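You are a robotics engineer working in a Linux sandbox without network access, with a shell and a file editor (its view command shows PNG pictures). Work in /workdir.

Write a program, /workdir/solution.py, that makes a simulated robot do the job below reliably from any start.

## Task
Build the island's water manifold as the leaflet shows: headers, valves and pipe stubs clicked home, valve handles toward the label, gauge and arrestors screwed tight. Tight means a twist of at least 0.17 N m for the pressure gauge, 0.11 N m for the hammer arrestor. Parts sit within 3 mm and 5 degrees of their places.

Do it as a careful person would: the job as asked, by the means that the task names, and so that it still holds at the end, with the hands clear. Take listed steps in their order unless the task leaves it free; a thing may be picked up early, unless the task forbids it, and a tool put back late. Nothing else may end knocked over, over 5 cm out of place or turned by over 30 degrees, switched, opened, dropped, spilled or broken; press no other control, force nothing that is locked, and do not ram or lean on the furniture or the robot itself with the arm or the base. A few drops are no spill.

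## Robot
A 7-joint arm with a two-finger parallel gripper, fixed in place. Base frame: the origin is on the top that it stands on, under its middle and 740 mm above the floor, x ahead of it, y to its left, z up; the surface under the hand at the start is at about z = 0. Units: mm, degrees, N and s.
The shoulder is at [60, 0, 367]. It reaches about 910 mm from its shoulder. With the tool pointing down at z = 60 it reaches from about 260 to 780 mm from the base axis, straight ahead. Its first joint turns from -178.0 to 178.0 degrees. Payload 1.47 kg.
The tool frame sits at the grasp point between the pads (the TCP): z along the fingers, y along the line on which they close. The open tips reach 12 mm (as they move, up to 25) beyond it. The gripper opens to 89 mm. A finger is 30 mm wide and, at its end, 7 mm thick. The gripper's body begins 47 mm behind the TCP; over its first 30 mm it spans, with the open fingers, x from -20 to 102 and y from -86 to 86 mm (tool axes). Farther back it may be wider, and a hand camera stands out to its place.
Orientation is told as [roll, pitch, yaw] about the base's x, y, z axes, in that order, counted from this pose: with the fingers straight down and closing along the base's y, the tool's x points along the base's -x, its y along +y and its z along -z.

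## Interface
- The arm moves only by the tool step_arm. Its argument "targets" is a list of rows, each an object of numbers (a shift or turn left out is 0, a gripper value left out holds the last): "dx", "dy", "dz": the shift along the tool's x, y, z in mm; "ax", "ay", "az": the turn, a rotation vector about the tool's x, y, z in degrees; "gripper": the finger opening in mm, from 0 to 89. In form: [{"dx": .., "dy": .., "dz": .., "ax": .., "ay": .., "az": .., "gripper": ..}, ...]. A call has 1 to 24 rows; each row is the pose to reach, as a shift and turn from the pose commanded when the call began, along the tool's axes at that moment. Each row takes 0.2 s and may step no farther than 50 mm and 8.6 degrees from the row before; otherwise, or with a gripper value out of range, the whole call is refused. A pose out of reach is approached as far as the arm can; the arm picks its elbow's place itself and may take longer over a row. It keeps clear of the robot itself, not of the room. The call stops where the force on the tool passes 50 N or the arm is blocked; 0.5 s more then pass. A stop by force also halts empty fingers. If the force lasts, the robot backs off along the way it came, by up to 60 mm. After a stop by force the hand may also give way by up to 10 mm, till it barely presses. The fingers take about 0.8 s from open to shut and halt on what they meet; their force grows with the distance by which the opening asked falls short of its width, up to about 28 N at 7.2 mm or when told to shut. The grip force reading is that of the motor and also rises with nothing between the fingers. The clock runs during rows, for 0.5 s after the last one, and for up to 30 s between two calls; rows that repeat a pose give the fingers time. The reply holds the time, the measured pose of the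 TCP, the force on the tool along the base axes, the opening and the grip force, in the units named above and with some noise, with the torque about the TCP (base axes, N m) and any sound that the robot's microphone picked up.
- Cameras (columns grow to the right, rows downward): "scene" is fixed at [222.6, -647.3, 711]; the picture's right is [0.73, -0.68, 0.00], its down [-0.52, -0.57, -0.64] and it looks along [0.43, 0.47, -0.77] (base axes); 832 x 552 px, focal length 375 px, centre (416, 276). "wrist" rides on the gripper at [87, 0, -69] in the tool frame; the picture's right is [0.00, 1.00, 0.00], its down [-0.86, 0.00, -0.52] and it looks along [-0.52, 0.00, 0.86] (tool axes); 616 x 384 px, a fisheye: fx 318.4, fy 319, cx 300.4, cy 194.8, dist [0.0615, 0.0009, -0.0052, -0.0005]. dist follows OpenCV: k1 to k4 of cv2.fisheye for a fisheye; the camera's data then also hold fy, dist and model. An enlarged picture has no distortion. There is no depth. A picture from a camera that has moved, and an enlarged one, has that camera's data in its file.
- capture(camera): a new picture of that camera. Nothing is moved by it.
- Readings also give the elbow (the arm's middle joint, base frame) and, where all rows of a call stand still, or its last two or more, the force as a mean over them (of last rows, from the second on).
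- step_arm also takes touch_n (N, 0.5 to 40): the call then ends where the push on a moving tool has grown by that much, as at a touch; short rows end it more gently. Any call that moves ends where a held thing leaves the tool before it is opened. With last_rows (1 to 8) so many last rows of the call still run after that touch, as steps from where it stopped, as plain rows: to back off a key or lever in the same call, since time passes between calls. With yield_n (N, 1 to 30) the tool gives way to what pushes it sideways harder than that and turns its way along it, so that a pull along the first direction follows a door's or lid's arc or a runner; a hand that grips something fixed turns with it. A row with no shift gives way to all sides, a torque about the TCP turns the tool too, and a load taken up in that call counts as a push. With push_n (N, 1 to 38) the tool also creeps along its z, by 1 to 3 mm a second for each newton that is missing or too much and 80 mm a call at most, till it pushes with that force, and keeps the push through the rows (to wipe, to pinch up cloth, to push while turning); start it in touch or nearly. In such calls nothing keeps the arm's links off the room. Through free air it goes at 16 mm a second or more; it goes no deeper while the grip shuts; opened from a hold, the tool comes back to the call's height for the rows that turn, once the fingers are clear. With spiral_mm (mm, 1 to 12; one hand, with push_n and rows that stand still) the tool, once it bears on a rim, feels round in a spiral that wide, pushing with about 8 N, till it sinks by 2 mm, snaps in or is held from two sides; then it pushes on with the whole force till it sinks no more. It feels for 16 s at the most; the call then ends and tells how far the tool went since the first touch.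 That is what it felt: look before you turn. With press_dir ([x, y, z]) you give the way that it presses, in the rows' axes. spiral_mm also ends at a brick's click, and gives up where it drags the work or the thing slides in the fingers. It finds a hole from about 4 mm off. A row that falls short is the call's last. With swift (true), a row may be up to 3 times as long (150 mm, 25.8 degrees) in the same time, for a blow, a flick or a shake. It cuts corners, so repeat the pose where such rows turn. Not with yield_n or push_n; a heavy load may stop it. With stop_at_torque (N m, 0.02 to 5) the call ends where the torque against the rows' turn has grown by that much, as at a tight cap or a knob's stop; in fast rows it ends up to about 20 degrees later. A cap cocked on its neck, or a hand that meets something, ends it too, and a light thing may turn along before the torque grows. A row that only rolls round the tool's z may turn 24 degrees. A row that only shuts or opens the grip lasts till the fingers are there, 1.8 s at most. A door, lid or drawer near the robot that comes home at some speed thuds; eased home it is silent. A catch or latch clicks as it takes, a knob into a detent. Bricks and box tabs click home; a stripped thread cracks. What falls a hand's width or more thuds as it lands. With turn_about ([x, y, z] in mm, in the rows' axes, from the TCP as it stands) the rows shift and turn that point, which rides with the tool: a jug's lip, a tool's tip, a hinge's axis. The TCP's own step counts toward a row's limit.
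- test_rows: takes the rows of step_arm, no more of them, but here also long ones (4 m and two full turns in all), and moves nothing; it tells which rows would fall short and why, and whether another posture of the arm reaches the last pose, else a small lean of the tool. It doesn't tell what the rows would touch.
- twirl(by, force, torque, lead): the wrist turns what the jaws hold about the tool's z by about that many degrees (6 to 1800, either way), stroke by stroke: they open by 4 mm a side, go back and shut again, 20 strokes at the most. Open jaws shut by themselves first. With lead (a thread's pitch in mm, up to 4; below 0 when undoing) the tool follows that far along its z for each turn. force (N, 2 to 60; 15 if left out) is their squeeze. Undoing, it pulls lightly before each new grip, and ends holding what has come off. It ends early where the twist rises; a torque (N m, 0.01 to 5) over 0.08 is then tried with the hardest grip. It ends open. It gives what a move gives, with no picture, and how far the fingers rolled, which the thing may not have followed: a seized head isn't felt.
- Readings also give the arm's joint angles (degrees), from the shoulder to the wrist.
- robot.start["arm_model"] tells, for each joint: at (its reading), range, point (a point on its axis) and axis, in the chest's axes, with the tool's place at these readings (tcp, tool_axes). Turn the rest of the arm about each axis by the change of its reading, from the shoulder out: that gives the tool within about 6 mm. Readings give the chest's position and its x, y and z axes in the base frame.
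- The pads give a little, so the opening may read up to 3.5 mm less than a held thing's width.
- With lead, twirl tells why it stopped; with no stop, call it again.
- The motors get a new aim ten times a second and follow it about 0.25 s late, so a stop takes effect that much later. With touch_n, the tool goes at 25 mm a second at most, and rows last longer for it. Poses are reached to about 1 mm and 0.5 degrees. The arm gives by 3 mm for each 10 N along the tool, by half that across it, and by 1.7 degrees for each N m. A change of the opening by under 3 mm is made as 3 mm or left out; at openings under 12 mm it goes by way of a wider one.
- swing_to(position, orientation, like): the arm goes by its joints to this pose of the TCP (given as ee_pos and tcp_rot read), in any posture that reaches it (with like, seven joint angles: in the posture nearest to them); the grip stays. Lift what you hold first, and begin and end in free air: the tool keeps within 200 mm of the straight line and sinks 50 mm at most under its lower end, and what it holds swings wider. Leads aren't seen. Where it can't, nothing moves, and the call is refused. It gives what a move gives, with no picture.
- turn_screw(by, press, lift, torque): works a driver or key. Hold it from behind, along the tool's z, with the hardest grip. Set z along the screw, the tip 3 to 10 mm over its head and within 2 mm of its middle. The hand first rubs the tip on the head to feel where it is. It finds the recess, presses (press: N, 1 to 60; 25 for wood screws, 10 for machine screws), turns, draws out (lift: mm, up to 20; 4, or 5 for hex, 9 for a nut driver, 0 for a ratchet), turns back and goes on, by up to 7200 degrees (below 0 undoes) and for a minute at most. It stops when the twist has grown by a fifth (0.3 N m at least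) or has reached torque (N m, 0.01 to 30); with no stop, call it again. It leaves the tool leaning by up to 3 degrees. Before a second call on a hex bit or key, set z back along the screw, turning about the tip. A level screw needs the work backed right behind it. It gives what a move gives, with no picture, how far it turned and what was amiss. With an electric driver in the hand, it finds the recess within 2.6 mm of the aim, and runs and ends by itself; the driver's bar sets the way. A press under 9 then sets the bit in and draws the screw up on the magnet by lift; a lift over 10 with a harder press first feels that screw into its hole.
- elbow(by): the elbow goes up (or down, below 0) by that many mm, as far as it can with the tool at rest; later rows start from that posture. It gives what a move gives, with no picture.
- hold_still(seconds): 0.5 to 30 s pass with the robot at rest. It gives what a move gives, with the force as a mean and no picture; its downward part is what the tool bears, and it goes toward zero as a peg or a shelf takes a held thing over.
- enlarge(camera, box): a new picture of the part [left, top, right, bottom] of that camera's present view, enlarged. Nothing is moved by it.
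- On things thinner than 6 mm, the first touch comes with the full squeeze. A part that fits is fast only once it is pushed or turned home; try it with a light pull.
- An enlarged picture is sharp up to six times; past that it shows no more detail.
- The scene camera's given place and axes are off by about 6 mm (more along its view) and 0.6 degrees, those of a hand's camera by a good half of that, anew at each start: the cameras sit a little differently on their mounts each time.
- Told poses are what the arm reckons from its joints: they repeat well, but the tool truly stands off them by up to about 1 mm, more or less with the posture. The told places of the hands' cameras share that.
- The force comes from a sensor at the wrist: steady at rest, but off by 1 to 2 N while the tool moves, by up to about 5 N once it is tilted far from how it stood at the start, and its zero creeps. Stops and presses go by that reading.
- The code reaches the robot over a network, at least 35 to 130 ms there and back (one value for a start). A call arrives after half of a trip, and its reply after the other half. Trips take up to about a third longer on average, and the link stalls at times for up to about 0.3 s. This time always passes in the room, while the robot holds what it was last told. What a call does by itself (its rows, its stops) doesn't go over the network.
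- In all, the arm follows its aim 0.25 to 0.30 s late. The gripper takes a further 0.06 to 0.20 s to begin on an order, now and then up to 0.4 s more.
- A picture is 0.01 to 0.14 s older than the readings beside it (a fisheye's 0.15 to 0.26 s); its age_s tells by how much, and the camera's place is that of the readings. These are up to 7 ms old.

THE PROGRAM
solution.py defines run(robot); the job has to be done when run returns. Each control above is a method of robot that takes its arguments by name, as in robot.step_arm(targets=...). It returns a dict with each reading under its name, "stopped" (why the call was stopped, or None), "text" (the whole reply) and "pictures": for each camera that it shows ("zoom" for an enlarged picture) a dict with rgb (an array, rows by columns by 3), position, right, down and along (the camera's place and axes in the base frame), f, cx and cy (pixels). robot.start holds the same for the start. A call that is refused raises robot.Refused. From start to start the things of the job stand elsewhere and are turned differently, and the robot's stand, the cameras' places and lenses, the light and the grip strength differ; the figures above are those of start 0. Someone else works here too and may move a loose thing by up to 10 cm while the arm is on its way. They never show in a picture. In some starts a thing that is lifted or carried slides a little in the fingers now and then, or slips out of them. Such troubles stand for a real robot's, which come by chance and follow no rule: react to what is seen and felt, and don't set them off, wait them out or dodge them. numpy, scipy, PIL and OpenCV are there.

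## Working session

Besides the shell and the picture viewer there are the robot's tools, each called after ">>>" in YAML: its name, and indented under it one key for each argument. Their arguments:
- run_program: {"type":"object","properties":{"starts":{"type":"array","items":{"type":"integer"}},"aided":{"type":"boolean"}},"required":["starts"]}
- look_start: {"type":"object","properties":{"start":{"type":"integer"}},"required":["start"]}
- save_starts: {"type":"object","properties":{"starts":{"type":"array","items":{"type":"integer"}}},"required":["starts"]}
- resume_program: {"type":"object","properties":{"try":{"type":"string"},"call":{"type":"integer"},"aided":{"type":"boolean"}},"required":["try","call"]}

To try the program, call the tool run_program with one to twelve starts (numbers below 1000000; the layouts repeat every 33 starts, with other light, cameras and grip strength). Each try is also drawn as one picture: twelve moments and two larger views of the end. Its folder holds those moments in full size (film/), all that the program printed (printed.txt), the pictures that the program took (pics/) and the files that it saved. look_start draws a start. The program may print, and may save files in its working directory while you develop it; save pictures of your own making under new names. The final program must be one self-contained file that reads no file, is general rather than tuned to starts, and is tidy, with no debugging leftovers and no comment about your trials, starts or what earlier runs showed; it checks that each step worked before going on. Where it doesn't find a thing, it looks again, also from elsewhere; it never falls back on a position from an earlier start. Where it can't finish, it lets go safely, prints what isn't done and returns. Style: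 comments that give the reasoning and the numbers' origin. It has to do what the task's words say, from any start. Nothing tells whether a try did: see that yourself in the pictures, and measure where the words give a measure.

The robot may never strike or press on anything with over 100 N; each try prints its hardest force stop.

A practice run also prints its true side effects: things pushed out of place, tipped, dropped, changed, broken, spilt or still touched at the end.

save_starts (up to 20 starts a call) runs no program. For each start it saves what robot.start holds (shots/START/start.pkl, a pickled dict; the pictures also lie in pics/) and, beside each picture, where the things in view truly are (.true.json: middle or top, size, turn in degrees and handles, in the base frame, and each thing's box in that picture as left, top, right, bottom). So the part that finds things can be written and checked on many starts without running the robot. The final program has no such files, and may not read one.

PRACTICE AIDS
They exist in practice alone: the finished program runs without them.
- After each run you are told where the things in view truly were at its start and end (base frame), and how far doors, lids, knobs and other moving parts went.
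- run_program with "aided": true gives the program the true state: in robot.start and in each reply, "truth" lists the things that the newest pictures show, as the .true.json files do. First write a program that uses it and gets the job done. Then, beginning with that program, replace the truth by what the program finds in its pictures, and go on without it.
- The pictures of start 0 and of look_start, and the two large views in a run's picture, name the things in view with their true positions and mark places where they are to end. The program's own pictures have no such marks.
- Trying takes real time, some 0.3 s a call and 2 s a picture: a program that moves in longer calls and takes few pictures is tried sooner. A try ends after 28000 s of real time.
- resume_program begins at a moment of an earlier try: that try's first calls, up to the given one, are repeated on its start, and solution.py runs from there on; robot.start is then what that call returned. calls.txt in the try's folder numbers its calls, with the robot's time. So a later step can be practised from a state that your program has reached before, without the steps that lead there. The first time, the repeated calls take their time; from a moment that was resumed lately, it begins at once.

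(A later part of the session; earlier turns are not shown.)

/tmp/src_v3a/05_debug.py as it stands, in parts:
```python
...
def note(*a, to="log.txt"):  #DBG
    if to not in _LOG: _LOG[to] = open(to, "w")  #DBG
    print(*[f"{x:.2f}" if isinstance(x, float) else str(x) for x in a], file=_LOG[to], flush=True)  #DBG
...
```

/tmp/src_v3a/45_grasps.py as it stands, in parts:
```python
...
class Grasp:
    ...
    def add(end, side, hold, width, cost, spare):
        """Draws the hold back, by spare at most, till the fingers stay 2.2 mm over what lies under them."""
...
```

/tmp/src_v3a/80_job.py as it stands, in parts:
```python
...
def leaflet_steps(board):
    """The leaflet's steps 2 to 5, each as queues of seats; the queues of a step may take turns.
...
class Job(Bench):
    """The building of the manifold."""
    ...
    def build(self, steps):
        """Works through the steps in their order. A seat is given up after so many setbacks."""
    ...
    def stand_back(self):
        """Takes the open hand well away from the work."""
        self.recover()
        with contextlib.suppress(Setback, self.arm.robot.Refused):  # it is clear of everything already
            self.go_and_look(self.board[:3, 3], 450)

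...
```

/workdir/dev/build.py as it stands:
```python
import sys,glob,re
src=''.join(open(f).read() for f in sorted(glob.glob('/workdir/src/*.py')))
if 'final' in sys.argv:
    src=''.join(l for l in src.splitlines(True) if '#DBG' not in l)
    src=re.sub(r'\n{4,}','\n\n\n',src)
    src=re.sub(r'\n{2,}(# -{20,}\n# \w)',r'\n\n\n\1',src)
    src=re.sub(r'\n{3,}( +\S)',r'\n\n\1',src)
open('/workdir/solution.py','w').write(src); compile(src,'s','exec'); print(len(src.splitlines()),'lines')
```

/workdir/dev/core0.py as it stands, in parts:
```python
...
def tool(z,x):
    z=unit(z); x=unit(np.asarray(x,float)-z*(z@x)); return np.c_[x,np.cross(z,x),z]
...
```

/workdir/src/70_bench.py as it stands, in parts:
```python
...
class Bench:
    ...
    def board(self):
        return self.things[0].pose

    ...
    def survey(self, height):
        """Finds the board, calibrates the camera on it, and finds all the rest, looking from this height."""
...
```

```bash
cd /workdir && cp RESUME dev/resume_header154.txt && cat > RESUME <<'E'
/workdir/runs/060_start144477/state_survey.pkl
job = Job(arm.robot); arm = job.arm
job.survey(520)
steps = leaflet_steps(job.things[0])
rng, dropped, plain = np.random.default_rng(int(abs(job.board[1, 3]) * 100)), set(), arm.call
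def call(control, aim, **k):
    plain(control, aim, **k)
    if job.held and job.held.kind.name == "header" and job.held.kind.colour not in dropped and control == "swing_to" and rng.random() < 0.45:
        dropped.add(job.held.kind.colour)
        note("STAGED DROP", job.held.kind, arm.tool[:3, 3])
        plain("step_arm", arm.aim, targets=[{"gripper": 50.0}])
        plain("step_arm", arm.aim, targets=[{"gripper": 0.0}])
arm.call = call
job.build(steps[:1])
job.stand_back()
print("staged drops:", dropped, [(s.done, s.setbacks) for q in steps[0] for s in q])
E
cp RESUME dev/resume_headerdrops.txt; python3 dev/build.py
```

```text
2764 lines
```

>>> run_program:
  starts: [33001,77391,165007,256649,396009,660010]

```text
start 33001: the program ran to its end; ended at 1333 s after 671 calls; force stops 0; side effects: water cold on the floor; water gauge on the floor; picture: runs/064_start33001/film.png
truly, at the start (base frame, mm): cold header middle [264.0, 206.0, 31.0], turned 5.0 degrees; hot header middle [281.0, 291.0, 31.0], turned -5.0 degrees; hammer arrestor middle [425.0, 334.0, 13.0], turned -109.0 degrees; hammer arrestor middle [396.0, 95.0, 13.0], turned 77.0 degrees; pressure gauge middle [315.0, 505.0, 26.0], turned -64.0 degrees; blue valve middle [136.0, -546.0, 13.0], turned -15.0 degrees; blue valve middle [350.0, -398.0, 13.0], turned -126.0 degrees; blue valve middle [86.0, -259.0, 13.0], turned 20.0 degrees; red valve middle [419.0, -89.0, 13.0], turned 31.0 degrees; red valve middle [461.0, -393.0, 13.0], turned -175.0 degrees; blue pipe stub middle [220.0, -475.0, 48.0], turned -90.0 degrees; blue pipe stub middle [320.0, -475.0, 48.0], turned -90.0 degrees; blue pipe stub middle [420.0, -475.0, 48.0], turned -90.0 degrees; red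 pipe stub middle [270.0, -475.0, 48.0], turned -90.0 degrees; red pipe stub middle [370.0, -475.0, 48.0], turned -90.0 degrees; pipe holder middle [320.0, -475.0, 15.0], turned -90.0 degrees
truly, at the end (base frame, mm): hot header middle [315.0, -90.0, 52.0], turned -90.0 degrees; hammer arrestor middle [425.0, 334.0, 13.0], turned -109.0 degrees; hammer arrestor middle [422.0, 73.0, 12.0], turned -13.0 degrees; pressure gauge middle [-4.0, 689.0, -715.0], turned -73.0 degrees; blue valve middle [136.0, -546.0, 13.0], turned -15.0 degrees; blue valve middle [350.0, -398.0, 13.0], turned -126.0 degrees; blue valve middle [86.0, -259.0, 13.0], turned 20.0 degrees; red valve middle [419.0, -89.0, 13.0], turned 31.0 degrees; red valve middle [461.0, -393.0, 13.0], turned -175.0 degrees; blue pipe stub middle [220.0, -475.0, 48.0], turned -90.0 degrees; blue pipe stub middle [320.0, -475.0, 48.0], turned -90.0 degrees; blue pipe stub middle [420.0, -475.0, 48.0], turned -90.0 degrees; red pipe stub middle [270.0, -475.0, 48.0], turned -90.0 degrees; red pipe stub middle [370.0, -475.0, 48.0], turned -90.0 degrees; manifold leaflet middle [576.0, -114.0, 133.0], turned -89.0 degrees
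staged drops: {'red', 'blue'} [(False, 12), (True, 1.5)]

start 77391: the program ran to its end; ended at 497 s after 271 calls; force stops 0; side effects: none; picture: runs/064_start77391/film.png
truly, at the start (base frame, mm): cold header middle [275.0, 101.0, 31.0], turned 6.0 degrees; hot header middle [271.0, 197.0, 31.0], turned 0.0 degrees; hammer arrestor middle [386.0, -24.0, 13.0], turned 170.0 degrees; hammer arrestor middle [466.0, 271.0, 13.0], turned -62.0 degrees; pressure gauge middle [147.0, 307.0, 26.0], turned 33.0 degrees; blue valve middle [292.0, -386.0, 13.0], turned 108.0 degrees; blue valve middle [565.0, -416.0, 13.0], turned -164.0 degrees; blue valve middle [376.0, -510.0, 13.0], turned -65.0 degrees; red valve middle [508.0, -544.0, 13.0], turned -52.0 degrees; red valve middle [426.0, -326.0, 13.0], turned 110.0 degrees; blue pipe stub middle [172.0, -590.0, 48.0], turned -105.0 degrees; blue pipe stub middle [269.0, -616.0, 48.0], turned -105.0 degrees; blue pipe stub middle [365.0, -641.0, 48.0], turned -105.0 degrees; red pipe stub middle [220.0, -603.0, 48.0], turned -105.0 degrees; red pipe stub middle [317.0, -628.0, 48.0], turned -105.0 degrees; pipe holder middle [269.0, -616.0, 15.0], turned -105.0 degrees
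truly, at the end (base frame, mm): cold header middle [215.0, -154.0, 52.0], turned -90.0 degrees; hot header middle [315.0, -190.0, 52.0], turned -90.0 degrees; hammer arrestor middle [414.0, -42.0, 12.0], turned -168.0 degrees; hammer arrestor middle [466.0, 271.0, 13.0], turned -62.0 degrees; pressure gauge middle [147.0, 307.0, 26.0], turned 33.0 degrees; blue valve middle [292.0, -386.0, 13.0], turned 108.0 degrees; blue valve middle [565.0, -416.0, 13.0], turned -164.0 degrees; blue valve middle [376.0, -510.0, 13.0], turned -65.0 degrees; red valve middle [508.0, -544.0, 13.0], turned -52.0 degrees; red valve middle [426.0, -326.0, 13.0], turned 110.0 degrees; blue pipe stub middle [172.0, -590.0, 48.0], turned -105.0 degrees; blue pipe stub middle [269.0, -616.0, 48.0], turned -105.0 degrees; blue pipe stub middle [365.0, -641.0, 48.0], turned -105.0 degrees; red pipe stub middle [220.0, -603.0, 48.0], turned -105.0 degrees; red pipe stub middle [317.0, -628.0, 48.0], turned -105.0 degrees; manifold leaflet middle [553.0, -57.0, 133.0], turned -90.0 degrees
staged drops: {'red'} [(True, 0), (True, 2.5)]

start 165007: the program ran to its end; ended at 911 s after 482 calls; force stops 0; side effects: water arrestor hot on the floor; picture: runs/064_start165007/film.png
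truly, at the start (base frame, mm): cold header middle [140.0, 290.0, 31.0], turned 47.0 degrees; hot header middle [80.0, 354.0, 20.0], turned -136.0 degrees; hammer arrestor middle [16.0, 487.0, 13.0], turned -7.0 degrees; hammer arrestor middle [83.0, 544.0, 13.0], turned -151.0 degrees; pressure gauge middle [259.0, 284.0, 26.0], turned 120.0 degrees; blue valve middle [462.0, 105.0, 13.0], turned 23.0 degrees; blue valve middle [398.0, -285.0, 13.0], turned -63.0 degrees; blue valve middle [574.0, 39.0, 13.0], turned -57.0 degrees; red valve middle [664.0, -32.0, 13.0], turned -40.0 degrees; red valve middle [279.0, -104.0, 15.0], turned 51.0 degrees; blue pipe stub middle [632.0, -236.0, 48.0], turned -32.0 degrees; blue pipe stub middle [685.0, -151.0, 48.0], turned -32.0 degrees; blue pipe stub middle [738.0, -66.0, 48.0], turned -32.0 degrees; red pipe stub middle [658.0, -193.0, 48.0], turned -32.0 degrees; red pipe stub middle [711.0, -108.0, 48.0], turned -32.0 degrees; manifold leaflet middle [527.0, 292.0, 133.0], turned -45.0 degrees
truly, at the end (base frame, mm): cold header middle [261.0, 43.0, 52.0], turned -45.0 degrees; hot header middle [357.0, 89.0, 52.0], turned -45.0 degrees; hammer arrestor middle [-70.0, 516.0, 13.0], turned -16.0 degrees; pressure gauge middle [259.0, 284.0, 26.0], turned 120.0 degrees; blue valve middle [462.0, 105.0, 13.0], turned 23.0 degrees; blue valve middle [410.0, -285.0, 15.0], turned -64.0 degrees; blue valve middle [574.0, 39.0, 13.0], turned -57.0 degrees; red valve middle [664.0, -32.0, 13.0], turned -40.0 degrees; red valve middle [280.0, -106.0, 13.0], turned 48.0 degrees; blue pipe stub middle [632.0, -236.0, 48.0], turned -32.0 degrees; blue pipe stub middle [685.0, -151.0, 48.0], turned -32.0 degrees; blue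 pipe stub middle [738.0, -66.0, 48.0], turned -32.0 degrees; red pipe stub middle [658.0, -193.0, 48.0], turned -32.0 degrees; red pipe stub middle [711.0, -108.0, 48.0], turned -32.0 degrees; manifold leaflet middle [527.0, 292.0, 133.0], turned -45.0 degrees
truly, parts that move: battery charger battery release key turns from 0 (shut) to 12 (open) degrees: -0 at the start, -0 to -0 on the way, -0 at the end
staged drops: {'blue', 'red'} [(True, 6), (True, 1.5)]

start 256649: the program ran to its end; ended at 736 s after 441 calls; force stops 0; side effects: water arrestor cold on the floor; picture: runs/064_start256649/film.png
truly, at the start (base frame, mm): cold header middle [278.0, 105.0, 31.0], turned -2.0 degrees; hot header middle [274.0, 175.0, 31.0], turned 4.0 degrees; hammer arrestor middle [435.0, 311.0, 13.0], turned -78.0 degrees; hammer arrestor middle [366.0, 358.0, 13.0], turned 9.0 degrees; pressure gauge middle [215.0, 352.0, 26.0], turned 104.0 degrees; blue valve middle [103.0, -321.0, 13.0], turned 108.0 degrees; blue valve middle [390.0, -286.0, 13.0], turned 170.0 degrees; blue valve middle [188.0, -429.0, 13.0], turned 20.0 degrees; red valve middle [86.0, -484.0, 13.0], turned 113.0 degrees; red valve middle [389.0, -395.0, 13.0], turned 132.0 degrees; blue pipe stub middle [228.0, -579.0, 48.0], turned -98.0 degrees; blue pipe stub middle [327.0, -593.0, 48.0], turned -98.0 degrees; blue pipe stub middle [426.0, -608.0, 48.0], turned -98.0 degrees; red pipe stub middle [277.0, -586.0, 48.0], turned -98.0 degrees; red pipe stub middle [376.0, -600.0, 48.0], turned -98.0 degrees; pipe holder middle [327.0, -593.0, 15.0], turned -98.0 degrees
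truly, at the end (base frame, mm): cold header middle [215.0, -154.0, 52.0], turned -90.0 degrees; hot header middle [315.0, -190.0, 52.0], turned -90.0 degrees; hammer arrestor middle [559.0, 556.0, -727.0], turned 124.0 degrees; hammer arrestor middle [352.0, 413.0, 13.0], turned -76.0 degrees; pressure gauge middle [215.0, 352.0, 26.0], turned 104.0 degrees; blue valve middle [103.0, -321.0, 13.0], turned 108.0 degrees; blue valve middle [390.0, -286.0, 13.0], turned 170.0 degrees; blue valve middle [188.0, -429.0, 13.0], turned 20.0 degrees; red valve middle [86.0, -484.0, 13.0], turned 113.0 degrees; red valve middle [389.0, -395.0, 13.0], turned 132.0 degrees; blue pipe stub middle [228.0, -579.0, 48.0], turned -98.0 degrees; blue pipe stub middle [327.0, -593.0, 48.0], turned -98.0 degrees; blue pipe stub middle [426.0, -608.0, 48.0], turned -98.0 degrees; red pipe stub middle [277.0, -586.0, 48.0], turned -98.0 degrees; red pipe stub middle [376.0, -600.0, 48.0], turned -98.0 degrees; manifold leaflet middle [560.0, -92.0, 133.0], turned -93.0 degrees
staged drops: {'blue', 'red'} [(True, 2.5), (True, 1.5)]

start 396009: the program ran to its end; ended at 1083 s after 529 calls; force stops 0; side effects: none; picture: runs/064_start396009/film.png
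truly, at the start (base frame, mm): cold header middle [287.0, 60.0, 31.0], turned 3.0 degrees; hot header middle [360.0, 178.0, 20.0], turned -2.0 degrees; hammer arrestor middle [218.0, 377.0, 12.0], turned 84.0 degrees; hammer arrestor middle [316.0, 281.0, 13.0], turned -179.0 degrees; pressure gauge middle [116.0, 407.0, 26.0], turned -151.0 degrees; blue valve middle [279.0, -456.0, 13.0], turned 43.0 degrees; blue valve middle [575.0, -429.0, 13.0], turned 172.0 degrees; blue valve middle [402.0, -178.0, 13.0], turned -126.0 degrees; red valve middle [495.0, -445.0, 13.0], turned -49.0 degrees; red valve middle [416.0, -538.0, 13.0], turned -168.0 degrees; blue pipe stub middle [140.0, -679.0, 48.0], turned -59.0 degrees; blue pipe stub middle [226.0, -628.0, 48.0], turned -59.0 degrees; blue pipe stub middle [312.0, -577.0, 48.0], turned -59.0 degrees; red pipe stub middle [183.0, -654.0, 48.0], turned -59.0 degrees; red pipe stub middle [269.0, -602.0, 48.0], turned -59.0 degrees; manifold leaflet middle [579.0, -148.0, 133.0], turned -89.0 degrees
truly, at the end (base frame, mm): cold header middle [215.0, -154.0, 52.0], turned -90.0 degrees; hot header middle [315.0, -190.0, 52.0], turned -90.0 degrees; hammer arrestor middle [218.0, 377.0, 12.0], turned 84.0 degrees; hammer arrestor middle [316.0, 281.0, 13.0], turned -179.0 degrees; pressure gauge middle [116.0, 407.0, 26.0], turned -151.0 degrees; blue valve middle [279.0, -456.0, 13.0], turned 43.0 degrees; blue valve middle [575.0, -429.0, 13.0], turned 172.0 degrees; blue valve middle [402.0, -178.0, 13.0], turned -126.0 degrees; red valve middle [495.0, -445.0, 13.0], turned -49.0 degrees; red valve middle [416.0, -538.0, 13.0], turned -168.0 degrees; blue pipe stub middle [140.0, -679.0, 48.0], turned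 -59.0 degrees; blue pipe stub middle [226.0, -628.0, 48.0], turned -59.0 degrees; blue pipe stub middle [312.0, -577.0, 48.0], turned -59.0 degrees; red pipe stub middle [183.0, -654.0, 48.0], turned -59.0 degrees; red pipe stub middle [269.0, -602.0, 48.0], turned -59.0 degrees; manifold leaflet middle [580.0, -171.0, 133.0], turned -87.0 degrees
staged drops: {'blue', 'red'} [(True, 3), (True, 3.5)]

start 660010: the program ran to its end; ended at 388 s after 207 calls; force stops 0; side effects: none; picture: runs/064_start660010/film.png
truly, at the start (base frame, mm): cold header middle [302.0, 179.0, 31.0], turned -4.0 degrees; hot header middle [546.0, 292.0, 20.0], turned 102.0 degrees; hammer arrestor middle [431.0, 82.0, 12.0], turned 143.0 degrees; hammer arrestor middle [379.0, 265.0, 13.0], turned -109.0 degrees; pressure gauge middle [333.0, 448.0, 26.0], turned -106.0 degrees; blue valve middle [270.0, -277.0, 13.0], turned 71.0 degrees; blue valve middle [128.0, -246.0, 13.0], turned -88.0 degrees; blue valve middle [211.0, -577.0, 13.0], turned 145.0 degrees; red valve middle [409.0, -212.0, 13.0], turned -162.0 degrees; red valve middle [535.0, -544.0, 13.0], turned 160.0 degrees; blue pipe stub middle [245.0, -454.0, 48.0], turned -93.0 degrees; blue pipe stub middle [345.0, -459.0, 48.0], turned -93.0 degrees; blue pipe stub middle [445.0, -464.0, 48.0], turned -93.0 degrees; red pipe stub middle [295.0, -456.0, 48.0], turned -93.0 degrees; red pipe stub middle [395.0, -461.0, 48.0], turned -93.0 degrees; pipe holder middle [345.0, -459.0, 15.0], turned -93.0 degrees
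truly, at the end (base frame, mm): cold header middle [215.0, -54.0, 52.0], turned -90.0 degrees; hot header middle [315.0, -90.0, 52.0], turned -90.0 degrees; hammer arrestor middle [431.0, 82.0, 12.0], turned 143.0 degrees; hammer arrestor middle [298.0, 293.0, 13.0], turned 155.0 degrees; pressure gauge middle [333.0, 448.0, 26.0], turned -106.0 degrees; blue valve middle [270.0, -277.0, 13.0], turned 71.0 degrees; blue valve middle [128.0, -246.0, 13.0], turned -88.0 degrees; blue valve middle [211.0, -577.0, 13.0], turned 145.0 degrees; red valve middle [409.0, -212.0, 13.0], turned -162.0 degrees; red valve middle [535.0, -544.0, 13.0], turned 160.0 degrees; blue pipe stub middle [245.0, -454.0, 48.0], turned -93.0 degrees; blue pipe stub middle [345.0, -459.0, 48.0], turned -93.0 degrees; blue pipe stub middle [445.0, -464.0, 48.0], turned -93.0 degrees; red pipe stub middle [295.0, -456.0, 48.0], turned -93.0 degrees; red pipe stub middle [395.0, -461.0, 48.0], turned -93.0 degrees; manifold leaflet middle [574.0, -70.0, 133.0], turned -90.0 degrees
staged drops: {'red'} [(True, 0), (True, 1.5)]
```

```bash
cd /workdir; for s in 33001 165007 256649 77391 396009 660010; do echo "== $s"; grep -v "candidate\|^found.* 0 of\|  hold\|measure\|sight\|  insert\|pushed\|touch \|pressed\|gripped\|  pick" runs/064_start$s/log.txt | sed -n '/STAGED/,$p' | cut -c1-150 | head -32; done
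```

```text
== 33001
STAGED DROP red header [374.3 184.4 150.9]
SETBACK red header the part slipped out of the fingers t 130.60
found red header 1 of 1 [381. 149.  20.]
found arrestor 1 of 1 [419.  76.  12.]
plan blue header [263.3 206.7  21. ] 2.46 t 161.90
STAGED DROP blue header [366.  157.1 138.6]
SETBACK blue header the part slipped out of the fingers t 193.70
found blue header 1 of 1 [289. 133.  20.]
found arrestor 1 of 1 [424.  74.  12.]
plan blue header [287.8 133.7  30.9] None t 249.80
  layover (np.float64(9.1), array([134.4, 320. ,  19.8]))
SETBACK blue header the part slipped out of the fingers t 310.60
   ! 311.90 step_arm  {'heard': 'thud, thud, thud, thud'}
found gauge 1 of 1 [130. -11.  25.]
plan red header [395.8 158.9  19.8] None t 428.20
  layover (np.float64(5.1), array([ 14.3, 379.9,  25.2]))
   refused [ -5.3   0.9  12.7 124.6 -98.3 -25.6 147.8] [ 18.3   8.7   5.2 120.9 -66.7   0.5 139.9] it found no way ther
   ! 507.30 step_arm {'touch_n': 4} {'stopped': 'stopped in row 11: the force on the tool changed by as much as was asked; the commanded po'}
  set down red header [ 30.9 384.1  39.7] short by 0.37 [ 0.1  0.6 -3.2]
found gauge 1 of 1 [ 106. -545.   25.]
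plan red header [ 13.  380.2  21. ] 1.00 t 597.50
   ! 648.50 step_arm  {'heard': 'snap'}
DONE red header t 667.00 cpu 311.90
found gauge 1 of 1 [132.   1.  25.]
SETBACK blue header no blue header can be found t 740.90
SETBACK blue header no blue header can be found t 799.20
found gauge 1 of 1 [266. 331.  19.]
found gauge 1 of 1 [ 256. -255.   25.]
SETBACK blue header no blue header can be found t 879.50
found gauge 1 of 1 [132. -28.  25.]
SETBACK blue header no blue header can be found t 938.90
found gauge 1 of 1 [284. 330.  19.]
== 165007
STAGED DROP blue header [227.2 367.1 255.3]
   ! 130.40 step_arm  {'heard': 'thud'}
SETBACK blue header the part slipped out of the fingers t 131.80
found blue header 1 of 1 [215. 394.  20.]
plan blue header [215.4 393.   19.8] 5.87 t 167.50
  layover (np.float64(8.3), array([ 281. , -257.5,   19.8]))
   ! 234.20 step_arm {'touch_n': 6} {'out of reach, approached as far as the arm can': "row 7 (row 7: the arm would meet the robot's body; short by 4.
   ! 235.00 step_arm {'touch_n': 6} {'out of reach, approached as far as the arm can': "row 1 (row 1: the arm would meet the robot's body; short by 5.
   ! 235.80 step_arm {'touch_n': 6} {'out of reach, approached as far as the arm can': "row 1 (row 1: the arm would meet the robot's body; short by 5.
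SETBACK blue header the hand was held up on its way t 235.80
   ! 236.60 step_arm {'touch_n': 15} {'out of reach, approached as far as the arm can': "row 1 (row 1: the arm would meet the robot's body; short by 4
   ! 237.40 step_arm {'touch_n': 15} {'out of reach, approached as far as the arm can': "row 1 (row 1: the arm would meet the robot's body; short by 4
   ! 238.20 step_arm {'touch_n': 15} {'out of reach, approached as far as the arm can': "row 1 (row 1: the arm would meet the robot's body; short by 4
  set down blue header [ 287.6 -306.8   39.1] short by -0.51 [-0.8  0.2 -1.4]
plan blue header [ 282.7 -257.5   21. ] 2.21 t 303.50
SETBACK blue header the part slipped out of the fingers t 328.10
found blue header 1 of 1 [ 314. -225.   41.]
plan blue header [ 314.2 -226.9   41. ] None t 359.70
  layover (np.float64(8.8), array([ 429.5, -406. ,   19.8]))
SETBACK blue header the blue header is no longer where it was t 396.20
found blue header 1 of 1 [ 314. -226.   21.]
plan blue header [ 314.3 -226.7   21. ] 2.22 t 430.20
SETBACK blue header the blue header has shifted t 447.00
plan blue header [ 310.9 -222.2   21. ] 2.38 t 461.00
   ! 480.00 step_arm {'touch_n': 5} {'stopped': 'stopped in row 9: the force on the tool changed by as much as was asked; the commanded pos'}
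SETBACK blue header the fingers met something on their way to the blue header t 480.00
plan blue header [ 310.5 -222.7   21. ] 2.43 t 492.10
   ! 578.30 step_arm {'touch_n': 4} {'stopped': 'stopped in row 18: the force on the tool changed by as much as was asked; the commanded po'}
   ! 582.50 step_arm  {'heard': 'snap'}
DONE blue header t 599.40 cpu 239.85
plan red header [ 79.1 353.9  19.8] None t 609.20
  layover (np.float64(3.4), array([238.5, 463.7,  25.2]))
== 256649
STAGED DROP red header [360.3 241.2 235.2]
   ! 122.20 step_arm  {'heard': 'thud'}
SETBACK red header the part slipped out of the fingers t 123.60
   ! 124.90 step_arm  {'heard': 'thud, thud'}
found red header 1 of 1 [335. 235.  20.]
found gauge holder 1 of 1 [306. 286.   0.]
found arrestor 1 of 2 [354. 414.  12.]
plan blue header [278.3 104.5  21. ] 2.20 t 225.70
SETBACK blue header the blue header is no longer where it was t 239.70
found blue header 1 of 1 [299. 171.  21.]
plan blue header [296.9 171.2  21. ] 2.64 t 294.30
STAGED DROP blue header [ 303.9 -223.1  250.8]
   ! 322.70 step_arm  {'heard': 'thud'}
SETBACK blue header the part slipped out of the fingers t 324.10
found blue header 1 of 1 [ 331. -222.   38.]
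plan blue header [ 331.2 -223.3   37.8] None t 393.50
  layover (np.float64(11.1), array([556.2, 220.4,  26.9]))
  set down blue header [533.6 225.3  38.9] short by -0.52 [ 0.3 -0.1 -3.2]
plan blue header [552.8 227.8  21. ] 2.14 t 458.60
   ! 530.40 step_arm {'touch_n': 4} {'stopped': 'stopped in row 19: the force on the tool changed by as much as was asked; the commanded po'}
   ! 535.20 step_arm  {'heard': 'snap'}
DONE blue header t 548.80 cpu 179.45
plan red header [335.6 234.8  19.8] None t 558.80
  layover (np.float64(4.2), array([526.2, 250.4,  25.2]))
   ! 616.30 step_arm {'touch_n': 4} {'stopped': 'stopped in row 11: the force on the tool changed by as much as was asked; the commanded po'}
  set down red header [512.  249.2  42. ] short by -0.17 [-0.2  0.3 -2.6]
plan red header [525.6 250.4  21. ] 0.66 t 628.20
   ! 711.70 step_arm {'touch_n': 4} {'stopped': 'stopped in row 19: the force on the tool changed by as much as was asked; the commanded po'}
   ! 716.50 step_arm  {'heard': 'snap'}
DONE red header t 731.10 cpu 215.59
END t 735.60 cpu 215.80 MB 529
== 77391
STAGED DROP red header [363.2  83.8 158.3]
SETBACK red header the part slipped out of the fingers t 131.40
found arrestor 1 of 1 [416. -42.  12.]
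found red header 1 of 1 [329.  46.  20.]
plan blue header [275.  100.8  21. ] 2.33 t 197.50
   ! 249.60 step_arm  {'heard': 'snap'}
DONE blue header t 264.60 cpu 115.99
plan red header [330.   45.9  19.8] None t 270.30
  layover (np.float64(23.8), array([  15.7, -438.8,   19.8]))
SETBACK red header the part slipped out of the fingers t 319.20
found red header 1 of 1 [333.  93.  20.]
plan red header [332.9  93.3  19.8] None t 350.50
  layover (np.float64(4.3), array([  15.7, -438.8,   25.2]))
   ! 420.10 step_arm {'touch_n': 4} {'stopped': 'stopped in row 11: the force on the tool changed by as much as was asked; the commanded po'}
  set down red header [   0.8 -441.    42.2] short by -0.03 [-0.1 -0.2 -2.4]
plan red header [  16.5 -438.3   21. ] 0.52 t 431.70
   ! 474.80 step_arm  {'heard': 'snap'}
DONE red header t 492.40 cpu 321.73
END t 497.00 cpu 321.93 MB 549
== 396009
STAGED DROP blue header [ 245.5 -135.7  127.4]
SETBACK blue header the part slipped out of the fingers t 148.00
found blue header 1 of 1 [ 213. -174.   59.]
SETBACK blue header something is no longer where it was t 180.90
found blue header 1 of 1 [ 213. -174.   59.]
SETBACK blue header something is no longer where it was t 207.90
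plan red header [361.8 188.6  19.8] None t 318.90
  layover (np.float64(4.3), array([525. , 220.2,  25.2]))
SETBACK red header the part slipped out of the fingers t 367.50
found red header 1 of 1 [362. 195.  20.]
plan red header [361.5 195.   19.8] None t 473.20
  layover (np.float64(4.1), array([525. , 220.2,  25.2]))
STAGED DROP red header [488.7 173.6 239.3]
   ! 539.60 step_arm  {'heard': 'thud'}
SETBACK red header the part slipped out of the fingers t 541.00
found red header 1 of 1 [436. 107.  20.]
plan red header [436.  109.2  19.8] 3.77 t 644.00
   ! 707.50 step_arm {'touch_n': 6} {'stopped': 'stopped in row 6: the force on the tool changed by as much as was asked; the commanded pos'}
   ! 708.60 step_arm {'touch_n': 6} {'stopped': 'stopped in row 1: the force on the tool changed by as much as was asked; the commanded pos'}
   ! 709.60 step_arm {'touch_n': 6} {'stopped': 'stopped in row 1: the force on the tool changed by as much as was asked; the commanded pos'}
SETBACK red header the hand was held up on its way t 709.60
   ! 732.50 step_arm {'touch_n': 4} {'stopped': 'stopped in row 11: the force on the tool changed by as much as was asked; the commanded po'}
  set down red header [  31.6 -463.2   36.4] short by 0.93 [-0.3 -0.2 -3.5]
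found blue header 1 of 1 [ 209. -159.   38.]
plan blue header [ 212.9 -157.3   51.8] 4.89 t 770.10
   ! 878.40 step_arm {'touch_n': 4} {'stopped': 'stopped in row 18: the force on the tool changed by as much as was asked; the commanded po'}
   ! 883.00 step_arm  {'heard': 'snap'}
DONE blue header t 897.20 cpu 386.46
plan red header [  44.2 -469.2   19.8] None t 902.70
  layover (np.float64(3.4), array([  44.3, -469.3,   25.2]))
   ! 972.40 step_arm {'touch_n': 4} {'stopped': 'stopped in row 11: the force on the tool changed by as much as was asked; the commanded po'}
  set down red header [  31.7 -463.8   41.9] short by 0.32 [-0.1  0.3 -3. ]
== 660010
STAGED DROP red header [488.5 347.2 133.9]
SETBACK red header the part slipped out of the fingers t 228.70
found red header 1 of 1 [476. 349.  20.]
found arrestor 1 of 1 [296. 296.  12.]
plan red header [476.1 349.3  19.8] None t 245.60
  layover (np.float64(3.7), array([ 44.7, 381.9,  25.2]))
   ! 308.50 step_arm {'touch_n': 4} {'stopped': 'stopped in row 11: the force on the tool changed by as much as was asked; the commanded po'}
  set down red header [ 60.5 384.7  39.1] short by 0.27 [ 0.7  0.  -3.1]
plan red header [ 46.1 384.3  21. ] 0.93 t 318.60
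   ! 367.10 step_arm  {'heard': 'snap'}
DONE red header t 382.90 cpu 189.85
END t 387.50 cpu 190.03 MB 527
```

```bash
cd /workdir && sed -n 298,345p src/50_planning.py; grep -n "def follow" -A32 src/60_arm.py | cut -d- -f2-; grep -n "^LIFT" src/*.py
```

```text
    def route(self, start, end, width, load):
        """Joint angles to pass through from start to end, with these points of a held thing."""
        held = np.vstack(hand_points(round(width), True) + (load,))

        def gaps(joints):
            tools = forward(joints)[0]
            points = held @ tools[:, :3, :3].transpose(0, 2, 1) + tools[:, None, :3, 3]
            hand = np.minimum(self.gaps(points, 40), points[..., 2] - self.floor).min(1)
            return np.minimum(hand, self.arm_gaps(joints, held) + 15)

        @functools.cache
        def risk(a, b):
            steps = np.linspace(a, b, int(np.abs(np.subtract(a, b)).max() / 3) + 2)
            # A swing is fast and blind. It keeps 12 mm clear, and less only near an end that has less.
            from_ends = np.linalg.norm(forward(steps)[0, :, None, :3, 3] - forward([start, end])[0, :, :3, 3], axis=2)
            room, least = gaps(steps), np.minimum(12, (at_ends + 0.03 * from_ends).min(1))
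            return 60 * (ramp(room, 40, 10) ** 2).sum() if (room > least).all() else np.inf

        def length(path):
            return np.abs(np.diff(path, axis=0)).max(1).sum() + 20 * len(path)

        def cost(path):
            return length(path) + sum(risk(tuple(a), tuple(b)) for a, b in itertools.pairwise(path))

        def ways_up(joints):
            """From a posture: as it is, or straight up; and from there with the elbow drawn high."""
            ways = [[joints]]
            for height in (70, 150, 240):
                above = nearest_posture(shifted(forward(joints)[0, 0], Z * height), ways[-1][-1], 20)
                if above is not None:
                    above[1] = max(above[1], -32)
                    ways += [ways[-1] + [above]] if allowed(above[None])[0] else []
            for way, share in itertools.product(ways[::2], (0.4, 1)):
                high = way[-1].copy()
                high[[1, 3]] += share * ((np.clip(high[1], -30, -15), 105) - high[[1, 3]])
                high[5] -= (high - way[-1])[[1, 3]].sum() * np.cos(np.radians(high[4]))
                ways += [way + [high]] if allowed(high[None])[0] else []
            return ways

        def detour(trees):
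            """Grows the clear ways from both ends by random hops, till two of them meet."""
            stir = np.random.default_rng(len(self.tree.data))
            for count in range(600):
                grown, other = trees[count % 2], trees[1 - count % 2]
                aim = stir.normal(start + stir.random() * (end - start), 30)
                way = min(grown, key=lambda way: np.linalg.norm(way[-1] - aim))
                tip = way[-1] + (aim - way[-1]) * min(1, stir.uniform(4, 30) / np.abs(aim - way[-1]).max())
                if allowed(tip[None])[0] and cost([way[-1], tip]) < np.inf:
192:    def follow(self, route, holding):
        """Goes through these postures in hops that are short enough to keep to the planned path."""
        width = self.width
        for end in route:
            start = self.joints
            count = int(np.abs(end - start).max() / (35 if holding else 50)) + 1
            for joints in np.linspace(start, end, count + 1)[1:]:
                if np.abs(joints - self.joints).max() > 1.5 and joints[1] > -34:
                    self.hop(joints)
                if holding and self.width < width - 6:
                    raise Setback("the part slipped out of the fingers")

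    def look(self, point=None, radius=None):
        """A view from the wrist."""
        self.rest()  # the fisheye's picture is up to 0.26 s old
        hiders = [(finger_shapes(round(self.width)) + HAND_BODY[:1], self.tool), (STAND, np.eye(4))]
        view = self.wrist.look(self.tool, hiders, point, radius); view.state = ("wrist", self.tool, round(self.width), self.joints); return view  #DBG
        return self.wrist.look(self.tool, hiders, point, radius)

    def look_from_afar(self, point, radius):
        """A view from the fixed camera, in which the arm may be in the way."""
        _, forearm, wrist = forward(self.joints)[:, 0]
        hiders = [(finger_shapes(round(self.width)) + HAND_BODY, self.tool), (FOREARM_SHAPE, forearm),
                  (WRIST_SHAPE, wrist), (STAND, np.eye(4))]
        view = self.scene.look(self.scene.lens.carrier, hiders, point, radius); view.state = ("scene", self.tool, round(self.width), self.joints); return view  #DBG
        return self.scene.look(self.scene.lens.carrier, hiders, point, radius)
src/50_planning.py:6:LIFT = 70  # straight moves to and from a thing are this long
```

```bash
cd /workdir && for e in "33001 285 312" "165007 312 329" "77391 300 320" "396009 345 368"; do set -- $e; echo "== $1"; grep -B4 "slipped out of the fingers t ${3%?}\|slipped out of the fingers t $(( $3 - 1 ))\|slipped out of the fingers t $(( $3 - 2 ))" runs/064_start$1/log.txt | cut -c1-170 | tail -5; awk -v a=$2 -v b=$3 '$1>=a && $1<=b' runs/064_start$1/trace.txt | cut -c1-175 | tail -11; done; for s in 33001 165007 77391 396009 256649 660010; do echo $s $(grep -c "slipped" runs/043_start$s/log.txt); grep "slipped" runs/043_start$s/log.txt; done
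```

```text
== 33001
  layover (np.float64(9.1), array([134.4, 320. ,  19.8]))
  pick blue header [288.1 133.4  29.6] alone d=[ 0.4 -1.9  0.2] r=[ 1.7 -0.4 -0.7] both d=[ 0.3 -0.2 -1.2] r=[-0.4  0.8 -0.1]
  gripped 27.30 of 28.40 aim [-0.   0.4  0.4] F [0.4 0.3 0.3] tilt 28.70 open 34
   ! 310.60 swing_to  {'stopped': 'the held thing left the tool; the commanded pose is now the measured one', 'heard': 'thud'}
SETBACK blue header the part slipped out of the fingers t 310.60
290.90 hold_still   [309.6  78.9 116.6] e [-0.4 -0.2  0.1] F [0.6 0.4 0.1] M [-4.  5.  2.] w 50.00 q [ 16 -10   0 172 104  19 -66] 
296.10 step_arm 1  [309.6  78.9 116.6] e [-0.4 -0.2  0.1] F [0.6 0.3 0.1] M [-5.  7.  2.] w 34.00 q [ 16 -10   0 172 104  19 -66] 
298.30 step_arm 8 {'touch_n': 6} [315.5  95.6  83. ] e [-0.2 -0.   0.1] F [0.3 0.2 0.3] M [-5.  4.  3.] w 34.00 q [ 16   4   1 165 123  21 -84] 
301.60 step_arm 13 {'touch_n': 5} [320.3 110.   55.1] e [0.  0.2 0.5] F [0.6 0.3 0.2] M [-5.  8.  5.] w 34.00 q [ 18  13   0 160 133  24 -94] 
302.60 step_arm 1  [320.2 109.9  55. ] e [-0.1  0.1  0.4] F [0.4 0.3 0.3] M [-9. 12.  2.] w 27.30 q [ 18  13   0 160 133  24 -94] 
304.50 step_arm 6 {'touch_n': 20} [320.3 109.3  84.9] e [ 0.  -0.5  0.3] F [ 0.3  0.2 -4.5] M [-9. -8.  1.] w 27.30 q [ 18   4   2 164 126  20 -84] 
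305.70 step_arm 3  [310.6  78.5 116.9] e [ 0.3 -0.2  0.4] F [ 0.9  0.  -3.2] M [-6.  9.  4.] w 26.50 q [ 16 -10   0 172 103  19 -65] 
307.80 swing_to   [525.7 108.7 306. ] e [-0.6 -0.2  0. ] F [ 0.4  0.1 -4.1] M [-13.  15.   2.] w 25.10 q [ 14 -12   2 145 103  13 -64] 
309.30 swing_to   [436.1 332.9 254.1] e [-1.1  1.4 -0.5] F [ 0.6  0.5 -4.2] M [-19.   7.   8.] w 25.10 q [ 24   1  13 137  71  28 -69] 
310.60 swing_to   [338.5 402.4 215.6] e [ 88.4 -18.   43.2] F [ 1.   0.4 -2.3] M [12. 23. 10.] w 0.00 q [ 42   8   5 133  54  36 -70] {'stopped': 'the held thing left the tool
311.90 step_arm 1  [345.3 399.2 218. ] e [ 6.8 -3.2  2.4] F [ 0.3  0.6 -0.1] M [-6.  4.  6.] w 20.00 q [ 42   7   5 133  54  36 -70] {'heard': 'thud, thud, thud, thud'}
== 165007
plan blue header [ 282.7 -257.5   21. ] 2.21 t 303.50
  pick blue header [ 282.6 -257.9   21. ] alone d=[ 0.4 -1.2  0. ] r=[ 0.1  0.1 -0.1] both d=[-0.  -0.3 -0. ] r=[-0.  0.  0.]
  gripped 28.10 of 28.40 aim [-0.3  0.1  0.1] F [-1.3 -1.4  1.1] tilt 19.99 open 34
   ! 328.10 swing_to  {'stopped': 'the held thing left the tool; the commanded pose is now the measured one'}
SETBACK blue header the part slipped out of the fingers t 328.10
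312.40 swing_to   [ 267.  -254.9  136.4] e [0.3 0.1 0.1] F [-0.1 -0.4  0.3] M [ 6. -3. -2.] w 49.90 q [-44   5  -1 146 -18  43   8] 
314.10 swing_to   [ 301.  -226.3  107.4] e [-0.1  0.1  0.2] F [-0.4 -0.5  0.3] M [ 8. -7. -2.] w 49.90 q [-35   9  -1 149 -32  35  53] 
315.20 hold_still   [ 301.1 -226.7  107.7] e [-0.  -0.3  0.5] F [-0.3 -0.6  0.5] M [10. -6. -2.] w 49.90 q [-35   9  -1 149 -32  35  53] 
316.80 step_arm 1  [ 301.1 -226.7  107.6] e [-0.  -0.3  0.4] F [-0.3 -0.6  0.4] M [ 9. -6. -2.] w 33.90 q [-35   9  -1 149 -32  35  53] 
319.00 step_arm 8 {'touch_n': 6} [ 289.9 -233.6   71.8] e [ 0.1 -0.5  0.3] F [ 0.1 -0.5  0.4] M [ 8.  0. -2.] w 33.90 q [-35  16  -4 149 -38  29  57] 
322.20 step_arm 13 {'touch_n': 5} [ 280.5 -238.7   41.5] e [ 0.3 -0.2  0.1] F [-0.3 -0.6  0.3] M [10. -5. -3.] w 33.90 q [-34  22  -7 148 -44  23  62] 
323.40 step_arm 1  [ 280.3 -238.9   41.7] e [ 0.1 -0.4  0.3] F [-1.3 -1.4  1.1] M [  3.   7. -10.] w 28.10 q [-34  22  -7 148 -44  23  62] 
325.40 step_arm 7 {'touch_n': 20} [ 279.9 -238.5   71.6] e [-0.3  0.   0.2] F [-0.4 -0.4 -4.2] M [19. -3. -2.] w 28.10 q [-35  15  -6 150 -40  28  57] 
326.60 step_arm 3  [ 301.1 -226.4  108. ] e [0.  0.3 0.8] F [-0.3 -0.5 -4.1] M [19. -3. -1.] w 28.10 q [-34   9  -2 149 -32  35  54] 
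328.10 swing_to   [ 328.8 -148.6  116.6] e [ -4.1 -29.8  -0.6] F [-1.1 -1.3  0.3] M [ 15. -13.  -2.] w 0.00 q [-16   5  -5 152 -28  37  60] {'stopped': 'the held thing left th
== 77391
  layover (np.float64(23.8), array([  15.7, -438.8,   19.8]))
  pick red header [329.4  47.3  22.8] alone d=[-0.6  1.4  3. ] r=[-7.6  1.1  0.1] both d=[-0.6  1.4  3. ] r=[-7.6  1.1  0.1]
  gripped 28.30 of 28.40 aim [ 0.1 -0.4 -0.4] F [-0.1 -2.5  3.3] tilt 38.05 open 34
   ! 319.20 step_arm  {'stopped': 'stopped in row 3: the held thing left the tool; the commanded pose is now the measured one'}
SETBACK red header the part slipped out of the fingers t 319.20
301.70 step_arm 1  [330.3  84.9 219.6] e [0.2 0.3 0.2] F [ 0.1 -0.6  0.1] M [5. 4. 2.] w 50.00 q [ 19 -13  17 151 -24  62 140] 
304.00 swing_to   [339.1 101.8 159.9] e [-0.2 -1.  -0. ] F [ 0.  -0.7  0.3] M [8. 4. 1.] w 50.00 q [ 20   3  16 146 -30  58 106] 
305.40 swing_to   [342.5 100.7  92.4] e [ 0.6 -0.8  0.3] F [-0.3 -0.4  0.5] M [6. 1. 3.] w 50.00 q [ 36  19   0 141 -34  53  72] 
306.50 hold_still   [342.4 100.5  92.1] e [ 0.5 -1.   0. ] F [-0.1 -0.7  0.3] M [8. 5. 1.] w 50.00 q [ 36  19   0 141 -34  53  72] 
309.60 step_arm 1  [341.4 101.7  91.8] e [-0.5  0.2 -0.3] F [-0.1 -0.7  0.4] M [9. 5. 0.] w 33.90 q [ 36  19   0 141 -34  53  72] 
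311.80 step_arm 8 {'touch_n': 6} [338.5  79.6  62.2] e [ 0.1 -0.   0. ] F [-0.1 -0.6  0.4] M [8. 4. 1.] w 33.90 q [ 35  23  -2 143 -38  48  75] 
315.00 step_arm 13 {'touch_n': 5} [335.8  59.5  36.9] e [-0.2 -0.6 -0.1] F [-0.2 -0.6  0.4] M [7. 3. 2.] w 33.90 q [ 34  28  -5 144 -43  42  77] 
316.10 step_arm 1  [335.6  58.5  37.8] e [-0.4 -1.6  0.8] F [-0.1 -2.5  3.3] M [-4. 29.  5.] w 28.30 q [ 34  27  -5 144 -43  43  77] 
317.90 step_arm 6 {'touch_n': 20} [335.7  61.2  66.2] e [-0.3  1.1 -0.8] F [-0.3 -0.7 -2.9] M [11.  2.  3.] w 28.30 q [ 34  21  -4 145 -40  46  74] 
319.20 step_arm 3  [341.7 103.5  92.5] e [0.5 0.6 0.4] F [ 0.  -1.1  0.1] M [10.  6.  0.] w 0.00 q [ 37  19   0 141 -34  53  73] {'stopped': 'stopped in row 3: the held thing 
== 396009
  layover (np.float64(4.3), array([525. , 220.2,  25.2]))
  pick red header [361.4 188.6  19.9] alone d=[-0.9  0.2  0. ] r=[0.1 0.1 0.3] both d=[-0.3  0.   0.1] r=[-0.   0.1  0.2]
  gripped 27.90 of 28.40 aim [ 0.2 -0.3 -0.2] F [-0.4 -0.4  0.2] tilt 37.94 open 34
   ! 367.50 step_arm {'touch_n': 20} {'stopped': 'stopped in row 6: the held thing left the tool; the commanded pose is now the measured one'}
SETBACK red header the part slipped out of the fingers t 367.50
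350.50 step_arm 1  [334.2 216.5 219.4] e [-0.5 -0.1  0.1] F [-0.4  0.2 -0.1] M [-3. -5.  0.] w 49.90 q [ 59  -8  -5 148 -40  54 128] 
352.10 swing_to   [439.5 215.3 180.8] e [ 0.1 -0.   0.5] F [-0.6 -0.3 -0.4] M [  4. -10.   3.] w 49.90 q [ 47   2 -15 146 -63  20 119] 
353.60 swing_to   [442.6 181.5 141.4] e [-0.6  0.1  0.1] F [-0.5 -0.6 -0.3] M [ 9. -9.  0.] w 49.90 q [ 14  13  -6 146 -86 -12 111] 
355.10 swing_to   [361.5 132.9 149.8] e [-0.   0.   0.3] F [-0.6 -0.3  0. ] M [ 4. -7. -5.] w 49.90 q [  -4   24  -11  144 -110  -46  104] 
356.20 swing_to   [363.8 132.1  91.7] e [-0.5  0.1 -0.5] F [-0.7 -0.3  0. ] M [ 4. -8. -5.] w 49.90 q [  -6   36   -9  141 -103  -44   94] 
357.30 hold_still   [363.8 132.1  92.1] e [-0.5  0.1 -0.1] F [-0.7 -0.5  0.1] M [ 3. -8. -6.] w 49.90 q [  -6   35   -9  141 -103  -44   94] 
359.00 step_arm 1  [363.8 132.1  92.1] e [-0.5  0.1 -0.1] F [-0.6 -0.5  0.1] M [ 4. -7. -5.] w 34.10 q [  -6   35   -9  141 -103  -44   94] 
361.30 step_arm 8 {'touch_n': 6} [364.2 155.7  62.6] e [-0.8  0.3  0.4] F [-0.8 -0.1 -0.1] M [ 3. -9. -7.] w 34.10 q [ -5  41  -5 141 -94 -41  87] 
364.60 step_arm 13 {'touch_n': 5} [365.7 175.   36.6] e [-0.2 -0.1 -0.4] F [-0.3 -0.4 -0.1] M [ 6. -4. -3.] w 34.10 q [ -5  46  -2 140 -86 -39  80] 
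365.80 step_arm 1  [365.7 174.9  36.8] e [-0.2 -0.2 -0.2] F [-0.4 -0.4  0.2] M [ 12. -12.  -1.] w 27.90 q [ -5  46  -2 140 -86 -39  80] 
367.50 step_arm 7 {'touch_n': 20} [365.4 174.8  60.4] e [-0.5 -0.3 -6.6] F [-0.8 -0.5  0.1] M [ 7. -9. -7.] w 0.00 q [ -4  41  -2 142 -91 -39  86] {'stopped': 'stopped in row 
33001 1
SETBACK red valve the part slipped out of the fingers t 1202.40
165007 0
77391 2
SETBACK blue valve the part slipped out of the fingers t 807.30
SETBACK blue valve the part slipped out of the fingers t 904.50
396009 0
256649 0
660010 0
```

```bash
cd /workdir && sed -n 1,200p src/45_grasps.py
```

```text
# ---------------------------------------------------------------------------------------------
# Grasps
# ---------------------------------------------------------------------------------------------

class Grasp:
    """The tool's pose in a thing's frame, the width that it closes on, and how poor a hold it is."""

    def __init__(self, T, width, cost):
        self.pose, self.width, self.cost = T, width, cost


# Holds on round parts: the tool's slant from the part's axis, the height of the fingertips'
# middle on that axis, and a cost. A lying part has to be stood up, so its best holds slant by
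# 50 to 60 degrees: the hand then clears both the bench and the header. On a valve the fingers
# stay on the cuff, over the handle. A stub's last hold is for one whose end alone can be reached.
HOLDS = {
    "valve": (26.3, [(0, 12, 0), (25, 15, 0.3), (40, 18, 0.8), (50, 19.5, 0.3), (60, 21, 0), (70, 22.5, 0.3),
                     (90, 23.5, 0.5)]),
    "stub": (16, [(0, 27, 0), (20, 25, 0.2), (35, 22, 0.4), (50, 18, 0.6), (60, 12, 0.8), (90, 0, 1), (30, 33, 2.5)]),
    "arrestor": (25, [(0, 29, 0), (25, 26, 0.2), (40, 12, 0.5), (50, 5, 0), (50, 22, 0.4), (60, 8, 0.1),
                      (60, 24, 0.5), (60, -10, 0.5), (70, 10, 0.5), (90, 5, 0.5), (90, 28, 1), (90, -12, 1),
                      (115, 8, 1), (130, 8, 1), (180, -14, 1)]),
    "gauge": (50.8, [(0, 13, 0), (20, 11, 0.1), (35, 10, 0.2), (50, 10, 0.4), (65, 11, 0.7), (90, 12, 1),
                     (120, 12, 0.5), (130, 11, 0.5), (150, 10, 0.5), (180, 8, 0.5)]),
}


def slanted(slant, height, depth, width, flip):
    """A hold on a cylinder about z, from its +x side; the tips' middle is depth past the axis."""
    tip = turn(Y, slant) @ frame((0, 0, 0), -Z, flip * X)
    return pose((-depth, 0, height)) @ tip @ pose(-Z * fingertip(width))


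def round_grasps(kind, T):
    """Holds from all sides of a round part; of one that lies, only those from above."""
    width, holds = HOLDS[kind.name]
    ends = (UPRIGHT, END_OVER_END) if kind.two_ended else (UPRIGHT,)
    holds = list(itertools.product(ends, holds, (1, -1)))
    if abs(T[2, 2]) > 0.9:
        return [Grasp(end @ turn(Z, side) @ slanted(slant, height, 1.5 if slant % 180 else 0, width, flip), width, cost)
                for end, (slant, height, cost), flip in holds for side in range(0, 360 if slant % 180 else 180, 18)]
    # A part on the board may jut out over its edge, where the fingers can go deeper.
    found, floors = [], (0, BOARD_TOP) if carry(T, kind.corners)[:, 2].min() > BOARD_TOP - 4 else (0,)

    def add(end, side, hold, width, cost, spare):
        """Draws the hold back, by spare at most, till the fingers stay 2.2 mm over what lies under them."""
        turned = end @ turn(Z, azimuth((T @ end)[2, :3]) + side)
        tips = np.vstack([solid.corners for opening in (width, width + 8) for solid in finger_shapes(opening)])
        for floor in floors:
            back = max(0, floor + 2.2 - carry(T @ turned @ hold, tips)[:, 2].min()) / (T @ turned)[2, 0]
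            if back < spare:
                found.append(Grasp(turned @ pose(X * back) @ hold, width, cost + 2 * ramp(back / spare, 0.5, 1)))

    for (end, (slant, height, cost), flip), side in itertools.product(holds, (0, -10, 10, -20, 20, -30, 30)):
        # The lower corner of a tip, 15 mm from its middle, has to pass the axis by 2 mm.
        spare = 2 + 15 * abs(np.cos(np.radians(slant)))
        add(end, side, slanted(slant, height, 4, width, flip), width, cost + abs(side) / 30, spare)
    if kind.two_ended:
        # One that lies along a wall, or far out, can still be taken by its two ends.
        length = np.ptp(kind.corners[:, 2])
        for side, aside, flip in itertools.product(range(-48, 49, 8), (0, -7, 7, -12, 12), (1, -1)):
            hold = frame((fingertip(length) - 8, aside, 0), -X, flip * Y)
            add(UPRIGHT, side, hold, length, length / 60 + abs(aside) / 15 + abs(side) / 60, width / 2 + 1)
    return found


@functools.cache
def header_grasps(kind):
    """Holds on the tube. Its weight and its two clips both have their middle near x = 5."""
    found = []
    for x, roll, pitch, flip in itertools.product(
            (5, -6, -18, 18, 30, 41, 55, -35), (0, -20, 20, -38, 38, -52, 52, -62, 62, -75, 75, -90, 90, -128, 128),
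            (0, -20, 20, -35, 35), (1, -1)):
        hold = turn(X, roll) @ turn(Y, -90) @ slanted(90 + pitch, -x, 6 if roll % 90 == 0 else 3, 28.4, flip)
        # The camera can't make out what comes nearer than 45 mm.
        near = np.linalg.norm(kind.points - carry(hold, CAMERA[:3, 3]), axis=1).min()
        found.append(Grasp(hold, 28.4, abs(x - 5) / 30 + abs(pitch) / 40 + abs(roll) / 50 + ramp(near, 45, 25)))
    return found


def grasps(thing):
    """The grasps of a thing that come from above, the firmest first.

    After mishaps with the thing their order is stirred, so that a poor grasp is not tried for ever.
    """
    kind, T = thing.kind, thing.pose
    found, stir = [], np.random.default_rng(thing.mishaps)
    for grasp in header_grasps(kind) if kind.name == "header" else round_grasps(kind, T):
        tilt = angle_between((T @ grasp.pose)[:3, 2], -Z)
        if tilt < 62:
            cost = grasp.cost + ramp(tilt, 42, 62) + min(thing.mishaps, 2) * stir.random()
            found.append(Grasp(grasp.pose, grasp.width, cost))
    return sorted(found, key=lambda grasp: grasp.cost)
```

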